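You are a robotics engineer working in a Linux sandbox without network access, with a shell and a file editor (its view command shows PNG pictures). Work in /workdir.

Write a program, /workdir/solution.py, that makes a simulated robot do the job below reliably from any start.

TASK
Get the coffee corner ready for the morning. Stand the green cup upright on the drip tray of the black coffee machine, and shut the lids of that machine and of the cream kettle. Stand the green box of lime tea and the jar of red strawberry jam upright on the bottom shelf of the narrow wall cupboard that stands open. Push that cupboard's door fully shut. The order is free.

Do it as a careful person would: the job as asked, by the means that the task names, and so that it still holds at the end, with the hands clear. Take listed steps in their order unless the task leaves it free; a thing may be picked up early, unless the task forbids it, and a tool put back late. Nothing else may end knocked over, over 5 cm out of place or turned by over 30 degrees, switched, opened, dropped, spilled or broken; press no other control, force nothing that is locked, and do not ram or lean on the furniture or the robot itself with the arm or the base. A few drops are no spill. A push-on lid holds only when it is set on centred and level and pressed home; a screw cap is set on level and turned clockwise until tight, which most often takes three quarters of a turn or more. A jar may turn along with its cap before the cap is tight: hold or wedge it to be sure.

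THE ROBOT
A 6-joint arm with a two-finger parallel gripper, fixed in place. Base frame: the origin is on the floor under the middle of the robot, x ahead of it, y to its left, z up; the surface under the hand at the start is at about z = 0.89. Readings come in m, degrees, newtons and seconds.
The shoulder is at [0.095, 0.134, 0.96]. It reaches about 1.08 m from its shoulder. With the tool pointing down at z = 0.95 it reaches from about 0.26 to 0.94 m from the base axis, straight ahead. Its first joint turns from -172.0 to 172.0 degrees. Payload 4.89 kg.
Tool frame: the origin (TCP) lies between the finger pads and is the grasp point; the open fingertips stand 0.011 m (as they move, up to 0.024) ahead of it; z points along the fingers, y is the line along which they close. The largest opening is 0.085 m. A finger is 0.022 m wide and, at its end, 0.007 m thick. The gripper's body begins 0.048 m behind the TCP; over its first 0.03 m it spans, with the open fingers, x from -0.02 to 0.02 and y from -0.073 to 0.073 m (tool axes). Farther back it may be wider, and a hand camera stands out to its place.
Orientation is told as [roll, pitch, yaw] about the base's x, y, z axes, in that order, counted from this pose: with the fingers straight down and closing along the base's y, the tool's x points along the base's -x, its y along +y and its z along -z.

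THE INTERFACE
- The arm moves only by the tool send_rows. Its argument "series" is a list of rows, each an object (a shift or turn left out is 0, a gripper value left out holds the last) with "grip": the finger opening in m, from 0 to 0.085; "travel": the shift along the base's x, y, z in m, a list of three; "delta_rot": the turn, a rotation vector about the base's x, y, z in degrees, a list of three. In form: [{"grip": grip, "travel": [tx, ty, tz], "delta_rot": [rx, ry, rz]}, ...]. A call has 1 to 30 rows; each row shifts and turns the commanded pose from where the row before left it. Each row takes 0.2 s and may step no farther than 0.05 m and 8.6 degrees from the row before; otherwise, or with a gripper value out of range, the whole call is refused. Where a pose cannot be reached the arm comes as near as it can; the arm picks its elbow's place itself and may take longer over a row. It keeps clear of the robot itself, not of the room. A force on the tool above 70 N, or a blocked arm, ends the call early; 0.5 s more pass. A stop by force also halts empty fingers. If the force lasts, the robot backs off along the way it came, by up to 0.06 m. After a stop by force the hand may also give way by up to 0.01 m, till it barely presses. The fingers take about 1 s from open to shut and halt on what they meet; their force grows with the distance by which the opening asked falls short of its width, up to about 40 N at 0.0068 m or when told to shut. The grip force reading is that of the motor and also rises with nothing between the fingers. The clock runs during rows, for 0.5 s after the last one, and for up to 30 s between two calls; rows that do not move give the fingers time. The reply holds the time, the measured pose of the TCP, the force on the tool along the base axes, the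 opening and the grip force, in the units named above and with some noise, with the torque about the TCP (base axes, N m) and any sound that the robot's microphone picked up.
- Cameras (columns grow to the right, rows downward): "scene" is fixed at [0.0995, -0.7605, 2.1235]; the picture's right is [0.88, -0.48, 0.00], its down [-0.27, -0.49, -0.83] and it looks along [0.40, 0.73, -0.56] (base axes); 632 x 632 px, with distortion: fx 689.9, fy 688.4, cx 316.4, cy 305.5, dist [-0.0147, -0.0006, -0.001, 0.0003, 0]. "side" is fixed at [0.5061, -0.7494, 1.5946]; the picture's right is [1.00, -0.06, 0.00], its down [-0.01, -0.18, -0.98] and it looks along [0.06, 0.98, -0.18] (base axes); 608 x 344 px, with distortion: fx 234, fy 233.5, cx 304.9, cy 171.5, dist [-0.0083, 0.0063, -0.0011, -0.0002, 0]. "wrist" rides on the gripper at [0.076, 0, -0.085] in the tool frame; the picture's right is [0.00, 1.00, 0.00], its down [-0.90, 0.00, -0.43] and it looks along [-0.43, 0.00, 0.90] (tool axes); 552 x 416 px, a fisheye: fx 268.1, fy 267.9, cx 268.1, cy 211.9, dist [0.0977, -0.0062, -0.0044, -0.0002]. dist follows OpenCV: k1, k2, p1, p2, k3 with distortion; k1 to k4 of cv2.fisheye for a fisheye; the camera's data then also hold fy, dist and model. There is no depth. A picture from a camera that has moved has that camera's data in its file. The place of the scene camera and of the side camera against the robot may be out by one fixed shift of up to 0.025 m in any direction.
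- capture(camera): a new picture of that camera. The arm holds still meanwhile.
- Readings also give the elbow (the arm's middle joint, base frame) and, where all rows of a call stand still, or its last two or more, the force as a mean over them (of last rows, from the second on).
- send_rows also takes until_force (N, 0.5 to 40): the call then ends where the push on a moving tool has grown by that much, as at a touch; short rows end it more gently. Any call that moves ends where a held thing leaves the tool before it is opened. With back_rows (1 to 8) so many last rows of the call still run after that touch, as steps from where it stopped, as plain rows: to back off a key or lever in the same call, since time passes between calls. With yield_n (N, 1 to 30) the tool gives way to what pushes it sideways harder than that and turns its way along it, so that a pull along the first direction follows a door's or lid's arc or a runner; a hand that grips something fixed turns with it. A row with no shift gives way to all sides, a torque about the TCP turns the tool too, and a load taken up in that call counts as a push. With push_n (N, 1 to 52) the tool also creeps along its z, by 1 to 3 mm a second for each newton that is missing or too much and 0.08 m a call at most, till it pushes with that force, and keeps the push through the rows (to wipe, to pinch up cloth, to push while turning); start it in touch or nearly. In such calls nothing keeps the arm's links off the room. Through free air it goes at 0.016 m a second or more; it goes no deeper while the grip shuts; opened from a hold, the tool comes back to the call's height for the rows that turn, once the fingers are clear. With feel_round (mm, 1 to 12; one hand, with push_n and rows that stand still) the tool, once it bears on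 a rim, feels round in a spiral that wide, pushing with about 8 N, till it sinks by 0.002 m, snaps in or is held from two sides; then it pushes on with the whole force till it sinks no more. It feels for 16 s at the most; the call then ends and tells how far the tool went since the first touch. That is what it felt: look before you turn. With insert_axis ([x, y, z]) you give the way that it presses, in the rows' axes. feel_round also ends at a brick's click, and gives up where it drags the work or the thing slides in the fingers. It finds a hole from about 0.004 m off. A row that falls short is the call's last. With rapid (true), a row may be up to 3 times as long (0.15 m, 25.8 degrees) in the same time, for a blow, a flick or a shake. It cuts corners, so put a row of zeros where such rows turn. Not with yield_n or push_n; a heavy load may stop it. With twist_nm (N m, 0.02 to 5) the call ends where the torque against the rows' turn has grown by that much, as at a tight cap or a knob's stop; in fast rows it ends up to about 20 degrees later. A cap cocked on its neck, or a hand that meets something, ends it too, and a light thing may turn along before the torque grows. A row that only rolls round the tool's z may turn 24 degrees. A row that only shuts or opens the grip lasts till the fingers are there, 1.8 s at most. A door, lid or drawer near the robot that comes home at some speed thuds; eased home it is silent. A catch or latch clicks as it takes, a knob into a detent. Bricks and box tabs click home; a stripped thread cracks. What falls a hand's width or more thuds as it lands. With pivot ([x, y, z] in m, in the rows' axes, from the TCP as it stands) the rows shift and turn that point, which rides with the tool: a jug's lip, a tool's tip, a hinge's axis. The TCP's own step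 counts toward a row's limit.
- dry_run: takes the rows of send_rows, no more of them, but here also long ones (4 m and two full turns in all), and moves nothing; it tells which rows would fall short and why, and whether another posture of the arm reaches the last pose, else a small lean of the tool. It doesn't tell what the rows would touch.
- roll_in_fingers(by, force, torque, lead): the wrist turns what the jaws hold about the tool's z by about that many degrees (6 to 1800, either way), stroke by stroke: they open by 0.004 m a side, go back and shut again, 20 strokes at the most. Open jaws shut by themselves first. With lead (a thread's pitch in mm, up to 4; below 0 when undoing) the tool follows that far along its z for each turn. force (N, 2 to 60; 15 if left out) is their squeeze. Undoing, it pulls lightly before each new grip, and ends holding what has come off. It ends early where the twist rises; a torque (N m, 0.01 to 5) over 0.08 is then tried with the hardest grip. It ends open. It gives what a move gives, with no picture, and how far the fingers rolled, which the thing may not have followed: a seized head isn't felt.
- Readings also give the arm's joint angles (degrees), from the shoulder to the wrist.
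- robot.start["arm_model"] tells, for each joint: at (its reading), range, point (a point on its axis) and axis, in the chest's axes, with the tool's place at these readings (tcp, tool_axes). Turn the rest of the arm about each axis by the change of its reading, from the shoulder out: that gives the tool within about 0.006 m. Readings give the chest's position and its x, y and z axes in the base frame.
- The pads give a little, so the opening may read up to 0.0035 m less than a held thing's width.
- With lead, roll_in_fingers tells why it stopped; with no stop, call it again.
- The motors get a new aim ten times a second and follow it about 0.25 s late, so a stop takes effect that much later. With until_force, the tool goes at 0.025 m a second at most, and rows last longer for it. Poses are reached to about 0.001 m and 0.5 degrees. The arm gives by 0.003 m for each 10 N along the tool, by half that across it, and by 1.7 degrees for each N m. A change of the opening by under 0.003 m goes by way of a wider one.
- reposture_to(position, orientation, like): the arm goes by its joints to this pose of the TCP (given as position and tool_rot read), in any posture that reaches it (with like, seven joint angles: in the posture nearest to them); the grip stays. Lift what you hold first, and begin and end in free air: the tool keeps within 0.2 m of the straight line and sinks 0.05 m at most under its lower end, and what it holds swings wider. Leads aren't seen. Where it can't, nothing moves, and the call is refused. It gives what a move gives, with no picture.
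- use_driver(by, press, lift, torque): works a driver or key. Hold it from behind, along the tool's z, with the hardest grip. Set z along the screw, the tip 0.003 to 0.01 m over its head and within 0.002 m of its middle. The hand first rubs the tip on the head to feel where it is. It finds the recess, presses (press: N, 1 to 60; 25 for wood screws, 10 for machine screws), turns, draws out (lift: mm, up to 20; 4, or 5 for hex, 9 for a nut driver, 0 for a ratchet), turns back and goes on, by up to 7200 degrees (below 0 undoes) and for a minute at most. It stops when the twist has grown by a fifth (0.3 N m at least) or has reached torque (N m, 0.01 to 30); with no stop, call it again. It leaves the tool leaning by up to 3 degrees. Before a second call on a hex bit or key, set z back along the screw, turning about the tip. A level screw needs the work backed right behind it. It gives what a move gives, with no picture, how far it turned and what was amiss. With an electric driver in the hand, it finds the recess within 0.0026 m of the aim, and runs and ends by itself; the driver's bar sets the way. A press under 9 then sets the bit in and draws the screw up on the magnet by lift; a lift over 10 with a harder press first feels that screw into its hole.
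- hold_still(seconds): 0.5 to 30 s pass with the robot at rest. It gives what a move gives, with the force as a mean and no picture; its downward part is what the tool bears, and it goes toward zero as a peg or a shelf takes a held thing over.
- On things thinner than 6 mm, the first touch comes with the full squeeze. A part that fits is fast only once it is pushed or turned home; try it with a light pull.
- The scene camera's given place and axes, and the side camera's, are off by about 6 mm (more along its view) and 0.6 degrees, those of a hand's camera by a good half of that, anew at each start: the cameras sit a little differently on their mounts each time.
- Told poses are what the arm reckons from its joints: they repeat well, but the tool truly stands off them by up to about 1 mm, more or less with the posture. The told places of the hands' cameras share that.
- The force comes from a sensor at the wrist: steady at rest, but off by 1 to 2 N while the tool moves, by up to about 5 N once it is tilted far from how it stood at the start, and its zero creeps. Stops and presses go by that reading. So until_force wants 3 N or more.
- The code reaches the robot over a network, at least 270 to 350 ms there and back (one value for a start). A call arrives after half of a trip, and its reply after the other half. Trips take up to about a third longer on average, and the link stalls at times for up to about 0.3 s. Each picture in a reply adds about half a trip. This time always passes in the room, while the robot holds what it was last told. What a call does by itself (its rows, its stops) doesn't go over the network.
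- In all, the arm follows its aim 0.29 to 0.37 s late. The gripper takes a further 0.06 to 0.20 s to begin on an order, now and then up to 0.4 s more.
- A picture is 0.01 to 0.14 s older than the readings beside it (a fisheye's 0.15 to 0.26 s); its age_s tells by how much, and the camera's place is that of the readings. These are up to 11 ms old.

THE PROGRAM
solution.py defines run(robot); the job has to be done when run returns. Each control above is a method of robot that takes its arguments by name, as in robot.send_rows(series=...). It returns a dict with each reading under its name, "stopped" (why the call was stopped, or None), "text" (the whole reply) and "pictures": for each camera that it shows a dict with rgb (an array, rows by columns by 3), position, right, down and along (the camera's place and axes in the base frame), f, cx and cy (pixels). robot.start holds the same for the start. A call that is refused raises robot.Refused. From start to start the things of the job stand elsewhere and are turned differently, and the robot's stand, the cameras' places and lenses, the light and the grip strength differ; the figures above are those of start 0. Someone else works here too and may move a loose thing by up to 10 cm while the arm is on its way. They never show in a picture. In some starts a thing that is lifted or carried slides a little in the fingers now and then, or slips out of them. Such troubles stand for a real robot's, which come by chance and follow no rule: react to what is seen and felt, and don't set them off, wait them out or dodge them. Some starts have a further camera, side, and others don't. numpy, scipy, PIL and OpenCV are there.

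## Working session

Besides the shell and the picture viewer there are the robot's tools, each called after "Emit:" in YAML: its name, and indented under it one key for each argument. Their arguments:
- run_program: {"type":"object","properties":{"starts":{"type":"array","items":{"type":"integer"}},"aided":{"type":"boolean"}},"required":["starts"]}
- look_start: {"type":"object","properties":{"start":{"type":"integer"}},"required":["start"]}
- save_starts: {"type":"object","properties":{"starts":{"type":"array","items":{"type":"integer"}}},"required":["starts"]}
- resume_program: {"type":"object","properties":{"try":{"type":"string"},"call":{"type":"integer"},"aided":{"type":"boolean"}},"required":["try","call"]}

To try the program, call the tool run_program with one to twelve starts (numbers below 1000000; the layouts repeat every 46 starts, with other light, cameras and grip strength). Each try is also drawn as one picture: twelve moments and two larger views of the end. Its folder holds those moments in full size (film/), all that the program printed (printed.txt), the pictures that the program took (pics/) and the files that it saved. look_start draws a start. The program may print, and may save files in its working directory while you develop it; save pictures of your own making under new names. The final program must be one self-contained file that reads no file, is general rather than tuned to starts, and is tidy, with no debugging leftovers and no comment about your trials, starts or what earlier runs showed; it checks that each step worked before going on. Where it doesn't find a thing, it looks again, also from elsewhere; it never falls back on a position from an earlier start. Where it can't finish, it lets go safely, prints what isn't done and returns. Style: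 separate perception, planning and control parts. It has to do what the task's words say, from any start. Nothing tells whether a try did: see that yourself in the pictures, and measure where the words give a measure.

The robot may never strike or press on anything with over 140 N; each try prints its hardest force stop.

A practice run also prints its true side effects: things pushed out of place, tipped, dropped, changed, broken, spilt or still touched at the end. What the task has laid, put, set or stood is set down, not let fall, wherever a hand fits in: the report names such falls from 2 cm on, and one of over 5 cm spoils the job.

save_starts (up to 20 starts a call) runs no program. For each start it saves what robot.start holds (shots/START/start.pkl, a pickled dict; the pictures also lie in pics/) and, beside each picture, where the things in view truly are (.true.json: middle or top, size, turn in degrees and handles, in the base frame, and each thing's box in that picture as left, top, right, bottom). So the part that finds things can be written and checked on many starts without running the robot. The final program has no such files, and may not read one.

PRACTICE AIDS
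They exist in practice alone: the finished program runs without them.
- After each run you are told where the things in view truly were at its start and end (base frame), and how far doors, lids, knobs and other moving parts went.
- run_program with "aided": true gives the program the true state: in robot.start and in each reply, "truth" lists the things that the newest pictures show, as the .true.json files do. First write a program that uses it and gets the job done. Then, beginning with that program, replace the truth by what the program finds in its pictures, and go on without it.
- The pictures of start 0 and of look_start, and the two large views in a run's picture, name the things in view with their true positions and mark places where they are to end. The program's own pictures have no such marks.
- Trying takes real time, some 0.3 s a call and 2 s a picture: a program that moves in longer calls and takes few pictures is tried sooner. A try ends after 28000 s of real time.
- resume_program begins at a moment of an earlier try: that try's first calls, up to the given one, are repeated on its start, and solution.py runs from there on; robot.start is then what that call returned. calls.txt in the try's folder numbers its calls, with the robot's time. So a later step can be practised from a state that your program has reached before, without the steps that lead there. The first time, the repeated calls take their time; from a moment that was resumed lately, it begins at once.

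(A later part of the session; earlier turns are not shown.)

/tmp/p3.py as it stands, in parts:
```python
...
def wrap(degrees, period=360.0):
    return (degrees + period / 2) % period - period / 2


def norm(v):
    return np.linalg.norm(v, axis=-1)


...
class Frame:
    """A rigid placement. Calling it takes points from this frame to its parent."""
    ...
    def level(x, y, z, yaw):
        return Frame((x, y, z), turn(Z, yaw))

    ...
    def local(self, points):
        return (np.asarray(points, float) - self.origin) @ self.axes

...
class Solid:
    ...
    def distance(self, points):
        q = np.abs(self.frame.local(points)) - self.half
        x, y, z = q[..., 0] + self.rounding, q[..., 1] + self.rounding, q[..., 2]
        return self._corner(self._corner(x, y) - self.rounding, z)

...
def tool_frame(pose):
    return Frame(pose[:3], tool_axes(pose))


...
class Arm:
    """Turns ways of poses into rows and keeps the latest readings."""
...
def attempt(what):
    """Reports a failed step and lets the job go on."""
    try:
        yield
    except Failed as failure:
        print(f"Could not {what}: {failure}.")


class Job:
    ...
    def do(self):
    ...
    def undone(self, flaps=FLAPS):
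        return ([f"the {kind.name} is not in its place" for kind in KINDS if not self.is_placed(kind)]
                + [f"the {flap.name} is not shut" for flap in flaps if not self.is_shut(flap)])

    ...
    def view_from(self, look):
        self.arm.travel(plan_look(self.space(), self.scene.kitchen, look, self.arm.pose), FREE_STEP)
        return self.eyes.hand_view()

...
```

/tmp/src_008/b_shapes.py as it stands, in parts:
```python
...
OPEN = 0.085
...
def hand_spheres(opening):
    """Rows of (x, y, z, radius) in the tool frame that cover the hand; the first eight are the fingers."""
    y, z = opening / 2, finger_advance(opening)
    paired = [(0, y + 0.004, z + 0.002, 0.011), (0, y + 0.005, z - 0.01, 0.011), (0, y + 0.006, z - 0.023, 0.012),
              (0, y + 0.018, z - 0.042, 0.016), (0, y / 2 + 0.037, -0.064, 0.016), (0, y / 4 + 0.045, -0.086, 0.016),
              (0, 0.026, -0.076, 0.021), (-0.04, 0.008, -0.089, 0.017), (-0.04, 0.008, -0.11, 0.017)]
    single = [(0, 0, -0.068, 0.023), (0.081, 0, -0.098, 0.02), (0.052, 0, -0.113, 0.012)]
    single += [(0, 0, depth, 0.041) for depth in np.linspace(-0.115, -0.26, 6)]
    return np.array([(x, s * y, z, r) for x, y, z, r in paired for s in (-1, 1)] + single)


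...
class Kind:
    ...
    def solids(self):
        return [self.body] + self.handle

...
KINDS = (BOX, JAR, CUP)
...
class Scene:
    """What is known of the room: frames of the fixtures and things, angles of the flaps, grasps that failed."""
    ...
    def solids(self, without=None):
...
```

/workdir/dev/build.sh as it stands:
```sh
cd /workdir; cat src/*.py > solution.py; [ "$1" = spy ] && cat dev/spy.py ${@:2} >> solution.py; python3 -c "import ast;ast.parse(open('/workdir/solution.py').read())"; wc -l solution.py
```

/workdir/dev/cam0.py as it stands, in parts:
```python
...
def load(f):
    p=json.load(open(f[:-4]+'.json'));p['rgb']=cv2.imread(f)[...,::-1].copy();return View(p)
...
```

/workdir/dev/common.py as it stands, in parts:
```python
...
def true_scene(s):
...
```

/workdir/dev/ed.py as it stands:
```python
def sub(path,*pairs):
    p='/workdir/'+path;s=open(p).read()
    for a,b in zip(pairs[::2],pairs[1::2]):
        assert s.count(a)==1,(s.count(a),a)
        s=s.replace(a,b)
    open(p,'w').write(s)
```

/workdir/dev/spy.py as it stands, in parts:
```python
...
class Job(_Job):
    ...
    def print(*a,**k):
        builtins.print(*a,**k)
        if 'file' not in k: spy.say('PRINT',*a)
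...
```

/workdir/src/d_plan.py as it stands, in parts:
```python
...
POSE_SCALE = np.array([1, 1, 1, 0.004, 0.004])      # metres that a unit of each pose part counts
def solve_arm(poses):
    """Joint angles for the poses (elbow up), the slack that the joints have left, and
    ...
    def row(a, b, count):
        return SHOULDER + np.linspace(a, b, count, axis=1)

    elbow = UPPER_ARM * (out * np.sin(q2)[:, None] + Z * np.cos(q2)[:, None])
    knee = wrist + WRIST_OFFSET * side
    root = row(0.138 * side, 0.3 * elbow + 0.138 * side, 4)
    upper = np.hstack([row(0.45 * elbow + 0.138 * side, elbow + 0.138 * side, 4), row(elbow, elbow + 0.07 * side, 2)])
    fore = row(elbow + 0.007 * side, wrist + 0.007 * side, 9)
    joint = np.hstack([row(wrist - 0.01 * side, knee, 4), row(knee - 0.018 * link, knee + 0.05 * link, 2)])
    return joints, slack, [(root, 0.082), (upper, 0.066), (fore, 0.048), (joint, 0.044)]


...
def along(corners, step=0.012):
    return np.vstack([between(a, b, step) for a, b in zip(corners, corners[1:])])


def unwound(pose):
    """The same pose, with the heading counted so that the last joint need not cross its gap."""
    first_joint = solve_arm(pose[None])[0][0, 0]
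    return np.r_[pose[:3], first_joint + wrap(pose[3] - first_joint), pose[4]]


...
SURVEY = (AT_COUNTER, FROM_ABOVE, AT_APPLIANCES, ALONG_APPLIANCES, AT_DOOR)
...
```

```bash
cd /workdir; bash dev/build.sh spy; head -14 runs/014_start13/printed.txt | cut -c1-150; sed -n 13,17p runs/014_start30/printed.txt | cut -c1-150
```

```text
1767 solution.py
skip -0.135 0.007 -115
skip -0.12 0.007 -115
skip -0.1 0.007 -115
skip way -0.08 0.007 -115
skip way -0.06 0.007 -115
skip 0 -0.092 -115
skip 0 -0.085 -115
0 -0.075 -115 15 wrist over top 43.2 model gap 9.4 ['the forearm leant on something, up to 13 N'] None moved=True F=[-3.0, 1.4, -1.0] [0.416 0.133 0.8
0 -0.06 -115 15 wrist over top 58.1 model gap 15.2 ['the forearm leant on something, up to 10 N'] None moved=False F=[-2.5, 1.7, -1.0] [0.416 0.131 0.
0 0.05 -115 15 wrist over top 65.5 model gap 19.1 ['the forearm leant on something, up to 32 N'] None moved=True F=[-2.7, 2.0, -1.1] [0.416 0.132 0.89
0 0.07 -115 15 wrist over top 59.2 model gap 7.5 ['the forearm leant on something, up to 5 N'] None moved=False F=[-2.9, 2.6, -0.3] [0.417 0.131 0.89 
0 0.085 -115 15 wrist over top 60.9 model gap 2.9 ['the forearm leant on something, up to 17 N'] None moved=False F=[-3.6, 2.3, -0.5] [0.417 0.131 0.8
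0 0.1 -115 15 wrist over top 61.4 model gap 1.2 ['the forearm leant on something, up to 52 N'] None moved=True F=[-3.4, 2.4, -0.7] [0.417 0.131 0.89 ]
0 0.115 -115 15 wrist over top 61.6 model gap 1.2 ['the forearm leant on something, up to 42 N'] None moved=False F=[-2.8, 2.6, -0.6] [0.418 0.132 0.8
0 0.1 -115 15 wrist over top 61.2 model gap 1.0 ['the forearm leant on something, up to 48 N'] None moved=True F=[-1.3, 0.7, -1.7] [0.438 0.078 0.89 ]
0 0.115 -115 15 wrist over top 61.5 model gap 1.1 ['the forearm leant on something, up to 33 N'] None moved=False F=[-1.3, 1.1, -1.4] [0.436 0.078 0.8
0 0.134 -115 15 wrist over top 61.4 model gap 1.1 ['the forearm leant on something, up to 34 N'] None moved=False F=[-1.2, 0.9, -1.8] [0.438 0.078 0.8
0 0.18 -115 15 wrist over top 59.7 model gap 1.0 ['the forearm leant on something, up to 56 N'] None moved=True F=[-1.6, 0.5, -2.5] [0.438 0.078 0.89 
0 0.195 -115 15 wrist over top 49.6 model gap 0.6 ['the forearm leant on something, up to 14 N'] None moved=True F=[-1.7, 0.9, -2.0] [0.441 0.078 0.89
```

```bash
cd /workdir; cat dev/t_probe.py; echo ------; cat dev/t_plan.py; echo -----; cat dev/par.sh; cat dev/t_looks.py; cat dev/t_flap.py; ls runs | head -30
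```

```text
from common import *
import re,collections
out=pickle.load(open(glob.glob('/workdir/runs/005_start3/**/probe.pkl',recursive=True)[0],'rb'))
im=np.full((560,1000,3),255,np.uint8)
sp=Space([])
bad=[];ok=[]
for w,r in out:
    m=re.search(r'\(row (\d+): ([^;]*)',r['text'])
    n=int(m[1]) if m else 31
    j,sl,_=solve_arm(w);room=sp.room(w)
    ok+=list(room[:n])
    for q in j[:n]: cv2.circle(im,(int(q[0]*4+440),int(280-q[1]*4)),1,(0,160,0),-1)
    if m:
        q=j[n];cv2.circle(im,(int(q[0]*4+440),int(280-q[1]*4)),3,(0,0,255) if 'body' in m[2] else (255,0,0),-1)
        bad.append((room[n],m[2],j[n].round(0),w[n]))
for b in sorted(bad,key=lambda b:-b[0])[:25]: print(round(b[0],3),b[1][-20:],b[2],b[3])
print(np.mean(np.array(ok)<0))
for a in range(-100,140,20): cv2.putText(im,str(a),(a*4+430,550),0,.4,(0,0,0))
for a in range(-60,70,10): cv2.putText(im,str(a),(0,284-a*4),0,.4,(0,0,0))
cv2.imwrite('view/m.png',im)
------
from common import *
SURVEY=[((-0.3,-0.13,0.89),80,80,0.37),((-0.2,0.08,1.08),85,35,0.40),((-0.25,0.08,1.12),35,30,0.38),((-0.14,-0.05,1.5),65,-25,0.40)]
def sim(s,sc):
    t=time.time();out=[];K=sc.kitchen
    st={'pose':np.r_[pickle.load(open(f'/workdir/shots/{s%34}/start.pkl','rb'))['position'],0,90]}
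    def go(p,space=None):
        t=time.time()
        try:
            r=(space or Space(sc.solids())).route(st['pose'],p);L=norm(np.diff(r,axis=0)*POSE_SCALE).sum()/(norm((r[0]-r[-1])*POSE_SCALE)+.01)
            n=str(len(r))+(f'x{L:.1f}' if L>1.6 else '')
        except Failed: n='NOWAY'
        st['pose']=p
        return n+(f'({time.time()-t:.0f}s)' if time.time()-t>3 else '')
    def view(target,h,p,d): return go(plan_looks(Space(sc.solids()),K(target),K.yaw+h,p,d)[0])
    out.append(','.join(view(*v) for v in SURVEY))
    for n in range(8):
        kinds=[k for k in KINDS if not is_home(sc,k)]
        if not kinds:break
        w0=view(*SURVEY[0])
        p=plan_next_move(sc,kinds)
        if p is None: out.append('NONE '+str([k.name for k in kinds]));break
        hold=tool_frame(p.grasp).inverse()@sc.things[p.kind]
        fin=set_down_pose(hold,p.spot.point,p.heading)
        w1=go(shifted(p.grasp,back=STAND_OFF));st['pose']=shifted(p.grasp,up=LIFT)
        w2=go(way_in(fin,p.spot)[0],Space(sc.solids(without=p.kind),grasp_width(p.kind,hold),hold(p.kind.hull)))
        st['pose']=way_out(fin,p.spot)[-1]
        out.append(f"{p.kind.name[-3:]}{'' if p.spot.run_in else '*'} h{wrap(p.grasp[3]-K.yaw):.0f} p{p.grasp[4]:.0f} r{p.room*1000:.0f} w{w0},{w1},{w2}")
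        sc=sc.with_thing(p.kind,tool_frame(fin)@hold)
    o=[]
    for f in FLAPS+(DOOR,):
        k,w=plan_stroke(sc,f);o.append(go(w[0],Space(sc.solids(),k.opening)));sc.angles[f]=k.angles[1]
        st['pose']=shifted(w[-1]+np.r_[0.012*sc.flap_frame(f).axes[:,1],0,0],back=0.05)
        if f is DOOR:o.append(view(*SURVEY[3]))
    print(s,' | '.join(out+[','.join(o)]),f'{time.time()-t:.0f}s',flush=True)
if __name__=='__main__':
  for s in (map(int,sys.argv[1:]) if sys.argv[1:] else range(34)): sim(s,true_scene(s))
-----
python3 $1 0 ${@:2} > /tmp/a.txt 2>&1 & sleep 2; python3 $1 1 ${@:2} > /tmp/b.txt 2>&1; wait; cat /tmp/a.txt /tmp/b.txt
from common import *
W=eval(sys.argv[2]);uns=int(sys.argv[1])
top=np.vstack([grid(np.arange(-.57,0,.05),np.arange(-.27,-.04,.05),(0.9,0.98))])
for tg,h,p,d in W:
    R=[]
    for s in (0,1,4,5,8,9,13,14,21,23,27,30):
        sc=true_scene(s);K=sc.kitchen;sp=Space(Scene(K).solids() if uns==1 else replace(sc,angles={DOOR:22}).solids() if uns==2 else sc.solids())
        P=plan_looks(sp,K(tg),K.yaw+h,p,d)
        if not len(P): print('none',s);continue
        v=fake_view(P[0]);e=np.linspace(0,.395,20)[:,None]*X
        R.append([*K.local(v.frame.origin),wrap(P[0,3]-K.yaw),P[0,4],v.shows(K(top)).mean()]+[v.shows(sc.flap_frame(DOOR,a)(e)).mean() for a in(0,22,90)]+[OUTLINES[f].rate([v],sc.flap_frame(f)).shown for f in FLAPS[:2]]+[v.shows(K(grid((-.33,-.25,-.17,-.11),[.09],(1.5,1.6)))).mean()])
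    R=np.array(R);print(tg,h,p,d,'\n  ',R.min(0).round(2),'\n  ',R.max(0).round(2))
from common import *
for s in (0,1,2,3,7,10,19,23):
    sc=true_scene(s);sc.things={};K=sc.kitchen
    pose=np.r_[K((-0.33,-0.2,1.1)),K.yaw+60,70]
    for f in FLAPS+(DOOR,):
        t=time.time();st,w=plan_stroke(sc,f)
        r=Space(sc.solids(without=f),st.opening).room(w)
        q=solve_arm(w)[0]
        try: n=len(Space(sc.solids(),st.opening).route(pose,w[0]))
        except Failed as e:n=e
        arc=np.linspace(sc.angles[f],st.angles[1],len(w)-1)
        sp=Space([],st.opening)
        g=np.min([np.min([x.distance(sp.hand_points(p[None]))[0] for x in placed(f.solids,sc.flap_frame(f,a))],0)-sp.hand[:,3] for p,a in zip(w[1:],arc)],0)
        print(s,f.name[:6],w[0,3:]-[K.yaw,0],w[-1,3:]-[K.yaw,0],r.min().round(3),q[0].round(0),q[-1].round(0),n,(g[:18].reshape(-1,2).min(1)*1000).round(0)[:6],(g[18:].min()*1000).round(0),round(time.time()-t,1))
        sc.angles[f]=st.angles[1];pose=shifted(w[-1],back=0.06)
003_start1
004_start1
004_start2
004_start3
005_start3
006_start10
006_start13
006_start15
006_start18
006_start19
006_start22
006_start23
006_start30
006_start4
006_start5
006_start7
006_start8
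007_start0
007_start19
008_start0
008_start48
008_start52
008_start55
008_start57
008_start58
008_start60
008_start62
008_start66
008_start76
009_start66
```

```bash
cd /workdir; cat > dev/t_job.py <<'E'
from common import *
import io,contextlib
# kinematic run of the real Job with perfect perception. usage: t_job.py half first last
class FakeArm:
    def __init__(s,pose,job): s.pose=pose;s.opening=OPEN;s.job=job;s.length=0;s.least=(1,'')
    frame=property(lambda s:tool_frame(s.pose))
    def holds(s,w): return True
    def grip(s,o): s.opening=0.07 if s.job.held else o
    def grip_gently(s,w): s.opening=w
    def glide(s,poses,step=0,until_force=None):
        c=np.vstack([unwound(s.pose),poses]);c[1:,3]+=unwound(c[1])[3]-c[1,3];way=along(c)
        sol=s.job.true().solids(without=s.job.held)
        g=min((o.distance(p)-r).min() for p,r in solve_arm(way)[2][1:] for o in sol)
        s.least=min(s.least,(g,sys._getframe(1).f_code.co_name));s.length+=norm(np.diff(way,axis=0)*POSE_SCALE).sum();s.pose=way[-1]
    travel=Arm.travel
    def feel(s,shift,force): s.glide([s.pose+np.r_[shift*(1-(0.009 if force<5 else 0.017)/norm(shift)),0,0]]);return True
class FakeJob(Job):
    def __init__(j,sc,pose):
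        R=type('R',(),dict(start={}))();super().__init__(R);j.T=sc;j.arm=FakeArm(pose,j);j.eyes=type('E',(),dict(hand_view=lambda s:None))();j.log=[]
    def true(j): return j.T
    def survey(j):
        j.scene=Scene(j.T.kitchen)
        for look in SURVEY:
            with attempt('survey'): j.view_from(look)
        j.scene=j.T;j.lost=set()
    def notice(j,view,expected=None): pass
    def inspect(j,look,*flaps):
        with attempt('look'): j.view_from(look)
    def has_slid(j,*a): return False
    def move(j,p):
        j.log.append(f"{p.kind.name[-3:]}{'' if p.spot.run_in else '*'} h{wrap(p.grasp[3]-j.T.kitchen.yaw):.0f} p{p.grasp[4]:.0f} r{p.room*1000:.0f}");super().move(p)
def layout(s):
    sc=true_scene(s%34)
    if s<34: return sc
    rng=np.random.default_rng(s);K=sc.kitchen;sc.things={}
    for k in KINDS:
        while True:
            o=true_scene(int(rng.integers(34)));p=o.kitchen.local(o.things[k].origin)+np.r_[rng.normal(0,0.03,2),0]
            f=K@Frame.level(*p,rng.uniform(0,360))
            if p[1]>-0.268 and min(x.distance(f(k.hull)).min() for x in sc.solids()[2:])>0.025: sc.things[k]=f;break
    return sc
def sim(s,sc=None):
    t=time.time();j=FakeJob(sc or layout(s),np.r_[pickle.load(open(f'/workdir/shots/{s%34}/start.pkl','rb'))['position'],0,90]);b=io.StringIO()
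    with contextlib.redirect_stdout(b):
        with attempt('go on'): j.do()
    print(s,' | '.join(j.log),f'arm{j.arm.least[0]*1000:.0f} L{j.arm.length:.0f} {time.time()-t:.0f}s',j.undone() or '',b.getvalue().replace('\n',' ')[:300],flush=True);return j
if __name__=='__main__':
    for s in (range(int(sys.argv[2]),int(sys.argv[3])) if len(sys.argv)==4 else list(map(int,sys.argv[2].split(','))))[int(sys.argv[1])::2]: sim(s)
E
cd dev; python3 - <<'E'
from ed import sub
sub('src/d_plan.py','row(knee - 0.018 * link,','row(knee - 0.024 * link,','(upper, 0.066), (fore, 0.048)','(upper, 0.066), (fore, 0.069)')
sub('src/b_shapes.py','np.linspace(-0.115, -0.26, 6)','np.linspace(-0.115, -0.268, 6)')
E
cd ..; python3 dev/common.py; python3 dev/t_probe.py | tail -8; timeout 550 bash dev/par.sh dev/t_job.py 0 34 | sort -n
```

```text
-0.015 eet the robot's body [ 29. -36. 110. 119.  99.   8.] [ 0.335  0.265  1.315 17.077 44.173]
-0.016 eet the robot's body [ 39. -20.  80.  61.  92.  60.] [  0.211   0.285   1.318 -20.695  87.386]
-0.016 eet the robot's body [-114.  -35.   90.   58.   74.  -77.] [  0.167  -0.255   1.307 -36.479  73.424]
-0.016 eet the robot's body [ 30. -37. 123.  91.  61. -82.] [  0.154   0.344   1.121 112.413  60.256]
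-0.016 eet the robot's body [-34. -51. 136. 110. 149.  60.] [   0.187   -0.173    1.198 -108.998   27.522]
-0.016 eet the robot's body [ 30. -37. 109. 104. 100.  15.] [ 0.301  0.244  1.274 11.96  56.533]
-0.016 eet the robot's body [ 29. -35. 101. 112.  61. -25.] [ 0.23   0.381  1.388 66.443 37.885]
0.05313231850117096
0 jar h35 p27 r15 | cup h-55 p30 r15 | box* h37 p90 r18 | box h30 p30 r18 arm23 L13 9s  
1 box h77 p24 r29 | jar h75 p30 r22 | cup h145 p35 r18 arm48 L11 7s  
2 jar h75 p21 r25 | cup h-65 p35 r19 | box* h-49 p90 r18 | box h120 p30 r18 arm26 L14 8s  
3 box h16 p24 r21 | jar h50 p30 r22 | cup h-50 p30 r15 arm19 L13 11s  
4 jar h45 p30 r25 | cup h155 p35 r18 | box* h-14 p90 r19 | box h0 p30 r19 arm31 L13 8s  
5 box h57 p24 r27 | jar h20 p30 r22 | cup h70 p35 r15 arm38 L12 9s  
6 box h166 p27 r20 | jar h105 p30 r23 | cup h55 p35 r19 arm35 L11 8s  
7 jar h-45 p30 r24 | cup h-55 p35 r18 | box h24 p27 r24 arm36 L13 10s  
8 box h101 p27 r18 | cup* h45 p70 r16 | cup h-165 p35 r16 | jar h25 p30 r10 arm36 L13 37s  
9 box h135 p24 r29 | jar h115 p30 r22 | cup h75 p35 r16 arm48 L11 9s  
10 jar h85 p23 r22 | box h8 p24 r22 | cup h155 p35 r18 arm26 L11 8s  
11 box h157 p27 r17 | jar h105 p25 r23 | cup h165 p35 r18 arm41 L11 9s  
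12 box h77 p24 r29 | jar h55 p30 r24 | cup* h65 p90 r19 | cup h-45 p35 r19 arm29 L13 16s  
13 box h91 p27 r23 | jar h115 p21 r25 | cup h-65 p40 r14 arm41 L12 8s  
14 box h101 p24 r27 | jar h100 p30 r22 | cup h-180 p35 r18 arm42 L12 8s  
15 box h29 p27 r23 | jar h35 p30 r23 | cup h-35 p30 r14 arm23 L13 9s  
16 jar h45 p30 r24 | cup h-25 p35 r16 | box* h129 p90 r18 | box h120 p30 r18 arm35 L13 9s  
17 jar h15 p30 r24 | box h32 p27 r24 | cup h85 p35 r19 arm39 L12 8s  
18 box h73 p24 r29 | jar h105 p25 r22 | cup h-35 p35 r16 arm57 L12 8s  
19 box h100 p27 r24 | jar h105 p30 r24 | cup h-45 p35 r18 arm36 L13 10s  
20 jar h115 p21 r28 | cup h25 p35 r18 | box* h40 p90 r19 | box h30 p30 r19 arm55 L13 9s  
21 jar h85 p30 r24 | cup h-155 p40 r12 | box h15 p27 r24 arm39 L11 6s  
22 box h91 p24 r29 | jar h15 p30 r24 | cup h-45 p35 r16 arm48 L12 9s  
23 jar h10 p30 r24 | box h47 p27 r24 | cup h-180 p35 r17 arm40 L13 10s  
24 jar h95 p21 r35 | box h150 p27 r24 | cup h125 p35 r16 arm45 L12 8s  
25 box h65 p24 r23 | jar h85 p30 r22 | cup h-35 p35 r16 arm61 L12 8s  
26 box h157 p27 r20 | jar h105 p30 r23 | cup h75 p35 r16 arm54 L11 8s  
27 box h88 p27 r20 | jar h85 p23 r24 | cup h125 p35 r18 arm53 L11 7s  
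28 box h83 p24 r23 | jar h95 p21 r23 | cup h125 p35 r18 arm48 L11 8s  
29 box h158 p27 r18 | cup* h65 p90 r17 | cup h-165 p35 r17 | jar h95 p21 r11 arm17 L13 34s  
30 jar h105 p21 r25 | cup h125 p35 r18 | box* h-20 p90 r23 | box h0 p27 r23 arm37 L13 8s  
31 box h89 p24 r24 | jar h75 p30 r24 | cup h145 p35 r18 arm57 L11 8s  
32 box h57 p24 r27 | jar h100 p30 r22 | cup h40 p35 r16 arm56 L12 9s  
33 box h135 p24 r29 | jar h45 p30 r24 | cup h145 p35 r18 arm35 L11 8s  
```

```bash
cd /workdir; cat > solution.py <<'E'
def run(robot):
    def show(tag,r): print(tag,r['clock'],r['opening'],r['grip_force'],r['stopped'],[l for l in r['text'].split('\n') if 'heard' in l]);return r
    show('start',robot.start)
    g=0.06-(13-robot.start['grip_force'])/6000
    show(g,robot.send_rows(series=[{'grip':g}]*2))
    for _ in range(3): show('  hold',robot.hold_still(seconds=0.5))
E
grep -n "crack\|broke" runs/00[3-7]*/printed.txt | head
```

```text
runs/004_start2/printed.txt:66:  #47 130.0 2r uf=None p=[0.7081, -0.0496, 0.9876] F=[-0.1, 0.4, 2.6] o=0.0541 g=25.9  ['mean force: [0.13, 0.43, 1.75]', 'heard: crack']
runs/004_start3/printed.txt:28:  #20 49.3 2r uf=None p=[0.4942, 0.2958, 0.9735] F=[0.2, 2.8, -0.9] o=0.0512 g=36.6  ['mean force: [-0.02, 2.53, -2.89]', 'heard: crack']
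```

Emit:
resume_program:
  try: "012_start154"
  call: 93

```text
start 154: the program ran to its end; ended at 312 s after 4 calls; force stops 0; side effects: lime tea box x111 is still touched; picture: runs/015_start154/film.png
truly, at the start (base frame, m): coffee brewer lid middle [0.731, 0.361, 1.251], turned to 75.0 degrees (shut 0.0, open 80.0); kettle lid middle [0.826, 0.195, 1.161], turned to 75.0 degrees (shut 0.0, open 82.0); jam jar middle [0.564, 0.175, 0.937], turned 133.0 degrees; lime tea box middle [0.711, 0.004, 0.95], turned 84.0 degrees; coffee cup middle [0.417, 0.343, 0.929], turned -107.0 degrees; coffee brewer cup tray top [0.63, 0.28, 0.912], turned -51.0 degrees; narrow wall cupboard door middle [0.679, -0.083, 1.828], turned to 90.0 degrees (shut 0.0, open 95.0); coffee brewer cup button middle [0.636, 0.251, 1.13], slid to -0.0 (shut 0.0, open 0.002); coffee brewer power button middle [0.603, 0.292, 1.13], slid to -0.0 (shut 0.0, open 0.002); coffee brewer middle [0.701, 0.338, 1.031], turned -51.0 degrees
truly, at the end (base frame, m): coffee brewer lid middle [0.675, 0.317, 1.192], turned to -0.0 degrees (shut 0.0, open 80.0); kettle lid middle [0.861, 0.22, 1.105], turned to -0.0 degrees (shut 0.0, open 82.0); jam jar middle [0.788, 0.218, 1.544], turned 150.0 degrees; lime tea box middle [0.711, 0.004, 0.95], turned 84.0 degrees; coffee cup middle [0.646, 0.273, 0.951], turned -18.0 degrees; coffee brewer cup tray top [0.63, 0.28, 0.912], turned -51.0 degrees; narrow wall cupboard door middle [0.679, -0.083, 1.828], turned to 90.0 degrees (shut 0.0, open 95.0); kettle middle [0.837, 0.204, 1.004], turned -145.0 degrees; kettle switch middle [0.762, 0.27, 0.928], turned to 0.0 degrees (shut 0.0, open 14.0); kettle base middle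 [0.863, 0.222, 0.901], turned -145.0 degrees; coffee brewer middle [0.701, 0.338, 1.031], turned -51.0 degrees; kettle base cord middle [0.96, 0.274, 0.947]; oven mode dial middle [0.722, -0.243, 0.704], turned to 0.0 degrees (shut 0.0, open 270.0); brewer water tank middle [0.778, 0.4, 1.012], turned -51.0 degrees; kettle base plug middle [1.001, 0.315, 1.135], turned -45.0 degrees
truly, parts that move: coffee brewer lid turns from 0 (shut) to 80 (open) degrees: 75 at the start, -0 to 75 on the way, -0 at the end; kettle lid turns from 0 (shut) to 82 (open) degrees: 75 at the start, -0 to 75 on the way, -0 at the end; narrow wall cupboard door turns from 0 (shut) to 95 (open) degrees: 90 at the start, 90 to 90 on the way, 90 at the end; coffee brewer cup button slides from 0 (shut) to 2 (open) mm: -0 at the start, -0 to -0 on the way, -0 at the end; coffee brewer power button slides from 0 (shut) to 2 (open) mm: -0 at the start, -0 to -0 on the way, -0 at the end; dishwasher start button slides from 0 (shut) to 2 (open) mm: -0 at the start, -0 to -0 on the way, -0 at the end; kettle switch turns from 0 (shut) to 14 (open) degrees: 0 at the start, 0 to 0 on the way, 0 at the end; dishwasher program dial turns from 0 (shut) to 240 (open) degrees: 0 at the start, 0 to 0 on the way, 0 at the end
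start 305.5 0.0603 0.1 None []
0.05785 307.5 0.0591 7.9 None []
  hold 308.9 0.0591 8.2 None []
  hold 310.2 0.0591 8.4 None []
  hold 311.6 0.0591 7.8 None []
```

```bash
cd /workdir; sed -n 60,70p runs/004_start2/printed.txt | cut -c1-170; sed -n 24,31p runs/004_start3/printed.txt | cut -c1-170; echo; for r in runs/01[12]*; do grep -h "grip_gently" $r/calls.log | sed 's/.*o=\([0-9.]*\) g=\([0-9.]*\).*/\1:\2/' | tr '\n' ' '; echo; done
```

```text
look placed 43 [75.0, 75.0, 90.0]
PLAN tea box [  0.708  -0.05    0.986 -94.     90.   ] [ 0.7129 -0.0341  0.89  ] -45.00000000000001 0.022043037036341515
  #44 122.5 23r uf=None p=[0.7087, -0.0497, 1.0617] F=[0.3, 0.0, 0.5] o=0.0851 g=0.0  ['mean force: [0.06, 0.11, 0.42]']
err [0.0007 0.0003 0.0007] [-0.2003 -0.1   ]
look pre 45 [75.0, 75.0, 90.0]
  #46 127.5 10r uf=6 p=[0.708, -0.0495, 0.9861] F=[0.0, 0.4, 0.5] o=0.0851 g=0.1  ['mean force: [0.2, 0.27, 0.15]']
  #47 130.0 2r uf=None p=[0.7081, -0.0496, 0.9876] F=[-0.1, 0.4, 2.6] o=0.0541 g=25.9  ['mean force: [0.13, 0.43, 1.75]', 'heard: crack']
look gripped 48 [75.0, 75.0, 90.0]
  #49 132.7 6r uf=None p=[0.7082, -0.0494, 1.014] F=[0.7, 0.9, -1.6] o=0.0541 g=25.4  ['mean force: [0.6, 0.84, -1.27]']
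  #50 136.1 12r uf=None p=[0.7122, -0.0347, 1.0256] F=[-0.2, 1.2, -0.9] o=0.0541 g=25.2  ['mean force: [-0.16, 1.08, -0.94]']
err [-0.0002 -0.0007  0.    ] [-0.1002  0.2   ]
  #17 41.9 8r uf=None p=[0.4311, 0.2771, 1.0074] F=[0.9, 3.9, -2.9] o=0.0853 g=0.0  ['mean force: [0.34, 3.26, -3.19]']
err [0.0003 0.0004 0.0001] [-0.2111  0.2   ]
look pre 18 [75.0, 75.0, 90.0]
  #19 46.8 10r uf=6 p=[0.4941, 0.2953, 0.9733] F=[-0.6, 2.9, -3.3] o=0.0853 g=0.1  ['mean force: [-0.29, 2.8, -3.61]']
  #20 49.3 2r uf=None p=[0.4942, 0.2958, 0.9735] F=[0.2, 2.8, -0.9] o=0.0512 g=36.6  ['mean force: [-0.02, 2.53, -2.89]', 'heard: crack']
MOVED tea box [0.005 0.001 0.   ] 0.0 0
look gripped 21 [75.0, 75.0, 90.0]
  #22 52.0 6r uf=None p=[0.4955, 0.2947, 1.0026] F=[0.0, 3.4, -5.1] o=0.0508 g=36.7  ['mean force: [0.05, 3.42, -4.83]']

0.0621:4.3 0.0611:10.1 0.0611:10.6 0.0608:12.6 
0.0608:2.6 0.0605:8.4 0.0605:8.3 0.0601:10.0 0.0601:13.8 
0.062:3.3 0.0616:5.2 0.0612:7.2 0.0608:9.7 0.0608:12.9 
0.0608:1.9 0.0599:7.7 0.0597:9.7 0.0597:12.5 
0.0608:2.2 0.0602:7.1 0.0602:8.8 0.0595:11.4 
0.0616:4.1 0.0612:6.9 0.0612:7.2 0.0608:8.8 0.0604:11.8 
0.0608:1.4 0.0603:5.7 0.0603:7.0 0.0601:8.5 0.0595:12.0 
0.0605:0.8 0.0596:7.9 0.0596:10.5 0.0596:10.3 0.0592:13.9 
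0.06:0.7 0.0597:4.3 0.0593:8.5 0.0593:9.6 0.0589:13.6 0.0608:0.8 0.06:7.2 0.06:7.1 0.0597:12.2 
0.0604:0.3 0.0596:8.3 0.0596:7.7 0.0592:10.7 0.0592:10.0 0.0592:14.1 
0.0612:1.8 0.0608:7.9 0.0603:9.3 0.0603:11.4 
0.0603:0.1 0.0579:30.0 0.0603:0.0 0.0588:3.5 0.0585:10.0 0.0585:12.4 0.0603:2.1 0.0597:8.7 0.0597:11.2 
0.0613:1.8 0.0605:7.7 0.0605:7.3 0.0599:11.1 
0.0616:2.8 0.0608:9.8 0.0608:9.6 0.0604:11.4 
0.0605:0.6 0.0601:7.8 0.0596:8.8 0.0592:12.8 
0.0612:3.0 0.0605:12.0 
0.0616:3.6 0.0612:7.3 0.0612:8.4 0.0607:10.2 0.0607:9.2 0.0607:11.9 
0.0601:22.6 0.0615:7.4 0.0615:8.9 0.0611:11.3 
```

```bash
cd /workdir; cat > solution.py <<'E'
import numpy as np
def run(robot):
    rng=np.random.default_rng(1);n=0;last=[robot.start['clock']]
    def step(g):
        r=robot.send_rows(series=[{'grip':float(g)}]*2);h=[l for l in r['text'].split('\n') if 'heard' in l]
        s=f"{g:.4f}>{r['opening']}:{r['grip_force']}({r['clock']-last[0]:.1f}s){h or ''}";last[0]=r['clock']
        if r['grip_force']>17:
            for _ in range(2):
                r=robot.hold_still(seconds=0.5);s+=f" HIGH {r['opening']}:{r['grip_force']}"+str([l for l in r['text'].split('\n') if 'heard' in l] or '');last[0]=r['clock']
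        return r['grip_force'],s
    for i in range(60):
        g=0.06;f,s=step(g);out=[s]
        while f<11 and len(out)<8:
            g-=(13-f)/6000;f,s=step(g);out.append(s)
        print(*out);step(0.085)
E
```

```text
(no output)
```

Emit:
resume_program:
  try: "012_start154"
  call: 93

```text
start 154: the program ran to its end; ended at 953 s after 357 calls; force stops 0; side effects: lime tea box x111 broken; picture: runs/016_start154/film.png
truly, at the start (base frame, m): coffee brewer lid middle [0.731, 0.361, 1.251], turned to 75.0 degrees (shut 0.0, open 80.0); kettle lid middle [0.826, 0.195, 1.161], turned to 75.0 degrees (shut 0.0, open 82.0); jam jar middle [0.564, 0.175, 0.937], turned 133.0 degrees; lime tea box middle [0.711, 0.004, 0.95], turned 84.0 degrees; coffee cup middle [0.417, 0.343, 0.929], turned -107.0 degrees; coffee brewer cup tray top [0.63, 0.28, 0.912], turned -51.0 degrees; narrow wall cupboard door middle [0.679, -0.083, 1.828], turned to 90.0 degrees (shut 0.0, open 95.0); coffee brewer cup button middle [0.636, 0.251, 1.13], slid to -0.0 (shut 0.0, open 0.002); coffee brewer power button middle [0.603, 0.292, 1.13], slid to -0.0 (shut 0.0, open 0.002); coffee brewer middle [0.701, 0.338, 1.031], turned -51.0 degrees
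truly, at the end (base frame, m): coffee brewer lid middle [0.675, 0.317, 1.192], turned to -0.0 degrees (shut 0.0, open 80.0); kettle lid middle [0.861, 0.22, 1.105], turned to -0.0 degrees (shut 0.0, open 82.0); lime tea box middle [0.711, 0.004, 0.95], turned 84.0 degrees; coffee cup middle [0.646, 0.273, 0.951], turned -18.0 degrees; coffee brewer cup tray top [0.63, 0.28, 0.912], turned -51.0 degrees; narrow wall cupboard door middle [0.679, -0.083, 1.828], turned to 90.0 degrees (shut 0.0, open 95.0); kettle middle [0.837, 0.204, 1.004], turned -145.0 degrees; kettle switch middle [0.762, 0.27, 0.928], turned to 0.0 degrees (shut 0.0, open 14.0); kettle base middle [0.863, 0.222, 0.901], turned -145.0 degrees; coffee brewer middle [0.701, 0.338, 1.031], turned -51.0 degrees; kettle base cord middle [0.96, 0.274, 0.947]; oven mode dial middle [0.722, -0.243, 0.704], turned to 0.0 degrees (shut 0.0, open 270.0); brewer water tank middle [0.778, 0.4, 1.012], turned -51.0 degrees; kettle base plug middle [1.001, 0.315, 1.135], turned -45.0 degrees
truly, parts that move: coffee brewer lid turns from 0 (shut) to 80 (open) degrees: 75 at the start, -0 to 75 on the way, -0 at the end; kettle lid turns from 0 (shut) to 82 (open) degrees: 75 at the start, -0 to 75 on the way, -0 at the end; narrow wall cupboard door turns from 0 (shut) to 95 (open) degrees: 90 at the start, 90 to 90 on the way, 90 at the end; coffee brewer cup button slides from 0 (shut) to 2 (open) mm: -0 at the start, -0 to -0 on the way, -0 at the end; coffee brewer power button slides from 0 (shut) to 2 (open) mm: -0 at the start, -0 to -0 on the way, -0 at the end; kettle switch turns from 0 (shut) to 14 (open) degrees: 0 at the start, 0 to 0 on the way, 0 at the end; oven mode dial turns from 0 (shut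) to 270 (open) degrees: 0 at the start, 0 to 0 on the way, 0 at the end
0>0.0603:0.0(2.0s) 0.0578>0.0585:0.1(2.0s) 0.0557>0.0561:1.0(2.1s) 0.0537>0.0555:9.4(2.2s) 0.0531>0.0552:11.9(1.4s)
0.0600>0.0603:0.0(1.8s) 0.0578>0.0576:0.0(2.0s) 0.0557>0.0561:2.0(2.1s) 0.0538>0.0555:9.1(1.6s) 0.0532>0.0552:11.8(1.3s)
0.0600>0.0603:0.0(1.8s) 0.0578>0.0585:0.1(2.0s) 0.0557>0.0561:1.3(1.4s) 0.0537>0.0555:8.5(2.2s) 0.0530>0.0552:13.6(2.1s)
0.0600>0.0603:0.1(1.8s) 0.0578>0.0579:0.0(1.4s) 0.0557>0.0564:0.3(2.0s) 0.0536>0.0555:11.2(1.6s)
0.0600>0.06:0.1(1.8s) 0.0578>0.0579:0.1(2.0s) 0.0557>0.0561:1.9(1.4s) 0.0539>0.0555:9.0(1.6s) 0.0532>0.0552:11.9(1.4s)
0.0600>0.0603:0.1(2.0s) 0.0578>0.0585:0.1(2.0s) 0.0557>0.0561:1.6(2.0s) 0.0538>0.0555:9.0(1.7s) 0.0531>0.0555:11.9(1.4s)
0.0600>0.06:0.0(1.8s) 0.0578>0.0576:0.2(2.0s) 0.0557>0.0564:0.2(2.1s) 0.0536>0.0555:10.6(1.6s) 0.0532>0.0555:11.3(1.3s)
0.0600>0.06:0.1(1.8s) 0.0578>0.0579:0.1(2.1s) 0.0557>0.0564:0.6(2.0s) 0.0536>0.0555:10.7(1.6s) 0.0532>0.0555:10.4(1.3s) 0.0528>0.0552:12.6(1.4s)
0.0600>0.0603:0.0(1.8s) 0.0578>0.0576:0.1(2.0s) 0.0557>0.0561:2.3(2.0s) 0.0539>0.0555:8.7(1.6s) 0.0532>0.0555:12.3(1.4s)
0.0600>0.0603:0.1(1.8s) 0.0578>0.0579:0.0(2.0s) 0.0557>0.0564:0.5(2.0s) 0.0536>0.0555:11.0(1.6s)
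0.0600>0.06:0.0(1.7s) 0.0578>0.0579:0.2(2.1s) 0.0557>0.0564:0.7(2.0s) 0.0536>0.0555:11.3(1.8s)
0.0600>0.06:0.0(2.0s) 0.0578>0.0579:0.0(2.0s) 0.0557>0.0564:0.1(2.0s) 0.0535>0.0555:11.4(1.6s)
0.0600>0.06:0.1(1.8s) 0.0578>0.0579:0.2(1.4s) 0.0557>0.0564:0.8(2.0s) 0.0537>0.0555:9.4(2.2s) 0.0531>0.0552:12.1(1.4s)
0.0600>0.0603:0.0(1.8s) 0.0578>0.0585:0.1(1.4s) 0.0557>0.0561:2.0(2.0s) 0.0539>0.0555:9.5(1.6s) 0.0533>0.0555:9.1(1.4s) 0.0526>0.0552:15.0(1.7s)
0.0600>0.0603:0.1(1.8s) 0.0578>0.0585:0.2(2.0s) 0.0557>0.0561:1.9(1.4s) 0.0539>0.0555:9.7(1.7s) 0.0533>0.0555:9.7(1.4s) 0.0528>0.0552:11.8(1.3s)
0.0600>0.0603:0.0(1.8s) 0.0578>0.0585:0.0(2.1s) 0.0557>0.0561:2.3(2.0s) 0.0539>0.0555:9.2(1.6s) 0.0533>0.0555:8.6(1.4s) 0.0525>0.0552:14.6(1.6s)
0.0600>0.0603:0.1(2.0s) 0.0578>0.0585:0.0(2.0s) 0.0557>0.0564:0.0(2.0s) 0.0535>0.0555:11.1(1.6s)
0.0600>0.06:0.1(2.0s) 0.0578>0.0579:0.1(2.0s) 0.0557>0.0564:0.6(2.0s) 0.0536>0.0555:10.9(1.6s) 0.0533>0.0555:11.0(1.4s)
0.0600>0.06:0.0(1.8s) 0.0578>0.0579:0.0(2.0s) 0.0557>0.0564:0.8(1.4s) 0.0536>0.0555:11.1(2.0s)
0.0600>0.06:0.0(1.7s) 0.0578>0.0585:0.1(1.4s) 0.0557>0.0564:0.7(2.3s) 0.0536>0.0555:10.4(2.1s) 0.0532>0.0555:10.4(1.5s) 0.0528>0.0552:12.2(1.3s)
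0.0600>0.0603:0.0(1.8s) 0.0578>0.0576:0.1(2.0s) 0.0557>0.0561:1.6(2.0s) 0.0538>0.0555:8.7(1.6s) 0.0531>0.0555:11.6(1.4s)
```

```bash
cd /workdir; cat -n runs/016_start154/printed.txt | head -40 | cut -c1-220; grep -n "HIGH\|heard" runs/016_start154/printed.txt
```

```text
     1	0.0600>0.0603:0.1(1.4s) 0.0578>0.0585:27.8(2.0s) HIGH 0.0588:3.4 HIGH 0.0588:2.8 0.0561>0.0585:12.6(1.6s)
     2	0.0600>0.0603:0.1(1.7s) 0.0578>0.0576:0.2(2.5s)['heard: crack'] 0.0557>0.0564:0.2(2.0s) 0.0536>0.0555:10.1(1.7s) 0.0531>0.0555:11.0(1.4s)
     3	0.0600>0.06:0.1(1.8s) 0.0578>0.0579:0.0(2.0s) 0.0557>0.0564:1.3(2.0s) 0.0537>0.0555:9.7(2.4s) 0.0532>0.0555:9.5(1.4s) 0.0526>0.0552:15.2(1.6s)
     4	0.0600>0.0603:0.0(1.8s) 0.0578>0.0579:0.0(2.0s) 0.0557>0.0561:2.5(2.0s) 0.0539>0.0555:9.3(1.7s) 0.0533>0.0555:8.7(1.3s) 0.0526>0.0552:14.6(1.6s)
     5	0.0600>0.0603:0.1(1.8s) 0.0578>0.0585:0.0(2.0s) 0.0557>0.0561:2.0(1.4s) 0.0539>0.0555:8.9(1.6s) 0.0532>0.0552:12.0(1.4s)
     6	0.0600>0.0603:0.1(2.0s) 0.0578>0.0585:0.1(2.0s) 0.0557>0.0564:0.2(2.0s) 0.0536>0.0555:11.7(1.8s)
     7	0.0600>0.06:0.0(1.8s) 0.0578>0.0579:0.0(2.0s) 0.0557>0.0564:1.4(2.1s) 0.0537>0.0555:9.3(2.2s) 0.0531>0.0552:11.9(1.4s)
     8	0.0600>0.0603:0.1(1.8s) 0.0578>0.0585:0.0(2.0s) 0.0557>0.0561:2.0(2.1s) 0.0539>0.0555:8.5(1.8s) 0.0531>0.0552:11.7(1.3s)
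     9	0.0600>0.0603:0.1(1.8s) 0.0578>0.0585:0.1(1.4s) 0.0557>0.0561:1.6(2.0s) 0.0538>0.0555:9.0(1.6s) 0.0531>0.0555:11.9(1.4s)
    10	0.0600>0.06:0.1(2.0s) 0.0578>0.0579:0.1(2.0s) 0.0557>0.0564:1.2(2.0s) 0.0537>0.0555:9.2(2.3s) 0.0531>0.0552:12.0(1.3s)
    11	0.0600>0.0603:0.0(1.8s) 0.0578>0.0585:0.1(2.1s) 0.0557>0.0561:1.6(2.0s) 0.0538>0.0555:9.0(1.6s) 0.0531>0.0552:12.1(1.4s)
    12	0.0600>0.0603:0.1(1.8s) 0.0578>0.0585:0.0(2.1s) 0.0557>0.0561:1.4(2.0s) 0.0537>0.0555:9.0(2.2s) 0.0531>0.0552:11.1(1.6s)
    13	0.0600>0.0603:0.1(1.8s) 0.0578>0.0585:0.0(2.0s) 0.0557>0.0564:1.2(2.0s) 0.0537>0.0555:9.7(2.3s) 0.0532>0.0555:12.4(1.3s)
    14	0.0600>0.06:0.1(1.8s) 0.0578>0.0579:0.1(2.1s) 0.0557>0.0564:1.0(2.0s) 0.0537>0.0555:9.2(2.4s) 0.0531>0.0552:12.1(1.4s)
    15	0.0600>0.0603:0.0(2.0s) 0.0578>0.0585:0.0(1.3s) 0.0557>0.0564:0.2(2.1s) 0.0535>0.0555:11.2(1.6s)
    16	0.0600>0.06:0.1(1.7s) 0.0578>0.0579:0.0(2.1s) 0.0557>0.0561:2.2(1.4s) 0.0539>0.0555:9.1(1.8s) 0.0532>0.0552:11.6(1.3s)
    17	0.0600>0.0603:0.1(1.8s) 0.0578>0.0585:0.1(1.4s) 0.0557>0.0564:0.1(2.0s) 0.0536>0.0555:11.2(1.8s)
    18	0.0600>0.06:0.1(2.0s) 0.0578>0.0579:0.1(2.0s) 0.0557>0.0564:1.2(2.0s) 0.0537>0.0555:8.8(2.2s) 0.0530>0.0552:12.0(1.4s)
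    19	0.0600>0.0603:0.0(2.0s) 0.0578>0.0576:0.1(2.0s) 0.0557>0.0561:1.5(2.1s) 0.0538>0.0555:9.1(1.6s) 0.0531>0.0552:11.1(1.4s)
    20	0.0600>0.0603:0.0(1.9s) 0.0578>0.0585:0.1(1.4s) 0.0557>0.0561:2.0(2.0s) 0.0539>0.0555:8.9(1.6s) 0.0532>0.0555:12.2(1.4s)
    21	0.0600>0.06:0.1(1.8s) 0.0578>0.0576:0.1(1.4s) 0.0557>0.0564:1.4(2.0s) 0.0538>0.0555:9.2(2.2s) 0.0531>0.0552:12.3(1.4s)
    22	0.0600>0.0603:0.0(2.0s) 0.0578>0.0576:0.1(1.4s) 0.0557>0.0681:1.4(2.0s) 0.0537>0.0555:9.6(2.2s) 0.0532>0.0555:9.4(1.4s) 0.0526>0.0552:15.1(1.6s)
    23	0.0600>0.0603:0.1(2.0s) 0.0578>0.0579:0.0(2.0s) 0.0557>0.0564:0.7(2.2s) 0.0536>0.0555:9.8(2.2s) 0.0531>0.0552:12.1(1.4s)
    24	0.0600>0.0603:0.0(1.7s) 0.0578>0.0579:0.0(2.1s) 0.0557>0.0564:1.3(2.0s) 0.0537>0.0555:9.7(2.4s) 0.0532>0.0555:12.0(1.4s)
    25	0.0600>0.06:0.1(1.8s) 0.0578>0.0579:0.0(2.0s) 0.0557>0.0564:1.3(2.1s) 0.0537>0.0555:9.6(2.2s) 0.0532>0.0552:12.4(1.4s)
    26	0.0600>0.0603:0.1(1.7s) 0.0578>0.0585:0.0(2.1s) 0.0557>0.0561:2.3(2.0s) 0.0539>0.0555:8.9(1.6s) 0.0532>0.0552:12.4(1.4s)
    27	0.0600>0.0603:0.0(1.8s) 0.0578>0.0576:0.0(1.4s) 0.0557>0.0564:0.8(2.1s) 0.0536>0.0555:9.7(2.2s) 0.0531>0.0552:11.4(1.4s)
    28	0.0600>0.0603:0.1(2.0s) 0.0578>0.0585:0.0(1.4s) 0.0557>0.0561:1.9(1.4s) 0.0538>0.0555:9.0(2.0s) 0.0532>0.0552:12.2(1.4s)
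    29	0.0600>0.0603:0.1(1.7s) 0.0578>0.0585:0.0(2.1s) 0.0557>0.0564:0.2(2.0s) 0.0536>0.0555:11.0(1.8s)
    30	0.0600>0.06:0.0(2.0s) 0.0578>0.0579:0.0(1.3s) 0.0557>0.0597:0.9(2.1s) 0.0537>0.0555:9.8(2.2s) 0.0531>0.0552:11.7(1.4s)
    31	0.0600>0.0603:0.1(2.0s) 0.0578>0.0585:0.0(1.3s) 0.0557>0.0564:1.0(2.1s) 0.0537>0.0555:9.6(2.2s) 0.0531>0.0555:11.6(1.4s)
    32	0.0600>0.06:0.0(1.8s) 0.0578>0.0585:0.1(2.0s) 0.0557>0.0561:1.7(2.0s) 0.0538>0.0555:8.9(1.6s) 0.0531>0.0552:12.0(1.4s)
    33	0.0600>0.0603:0.1(1.8s) 0.0578>0.0585:0.1(2.0s) 0.0557>0.0561:1.9(1.4s) 0.0539>0.0555:9.4(1.8s) 0.0532>0.0552:12.4(1.3s)
    34	0.0600>0.0603:0.1(1.8s) 0.0578>0.0579:0.1(2.0s) 0.0557>0.0564:0.9(2.0s) 0.0537>0.0555:10.1(2.3s) 0.0532>0.0555:10.0(1.4s) 0.0527>0.0552:15.4(1.4s)
    35	0.0600>0.0603:0.1(1.8s) 0.0578>0.0585:0.1(2.1s) 0.0557>0.0564:0.3(2.0s) 0.0536>0.0555:11.3(1.6s)
    36	0.0600>0.06:0.0(1.8s) 0.0578>0.0579:0.2(2.0s) 0.0557>0.0564:0.9(2.0s) 0.0537>0.0555:9.9(2.2s) 0.0532>0.0552:11.6(1.4s)
    37	0.0600>0.0603:0.0(1.8s) 0.0578>0.0585:0.0(2.0s) 0.0557>0.0564:0.6(2.0s) 0.0536>0.0555:10.6(1.6s) 0.0532>0.0555:11.0(1.4s)
    38	0.0600>0.06:0.0(1.8s) 0.0578>0.0579:0.0(2.0s) 0.0557>0.0564:0.8(2.0s) 0.0536>0.0555:11.1(1.6s)
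    39	0.0600>0.06:0.0(1.8s) 0.0578>0.0585:0.0(2.0s) 0.0557>0.0561:2.3(2.1s) 0.0539>0.0555:6.0(1.5s) 0.0527>0.0552:14.1(1.6s)
    40	0.0600>0.0603:0.0(2.0s) 0.0578>0.0585:0.1(2.0s) 0.0557>0.0561:1.0(2.1s) 0.0537>0.0555:9.4(2.2s) 0.0531>0.0552:11.9(1.4s)
1:0.0600>0.0603:0.1(1.4s) 0.0578>0.0585:27.8(2.0s) HIGH 0.0588:3.4 HIGH 0.0588:2.8 0.0561>0.0585:12.6(1.6s)
2:0.0600>0.0603:0.1(1.7s) 0.0578>0.0576:0.2(2.5s)['heard: crack'] 0.0557>0.0564:0.2(2.0s) 0.0536>0.0555:10.1(1.7s) 0.0531>0.0555:11.0(1.4s)
```

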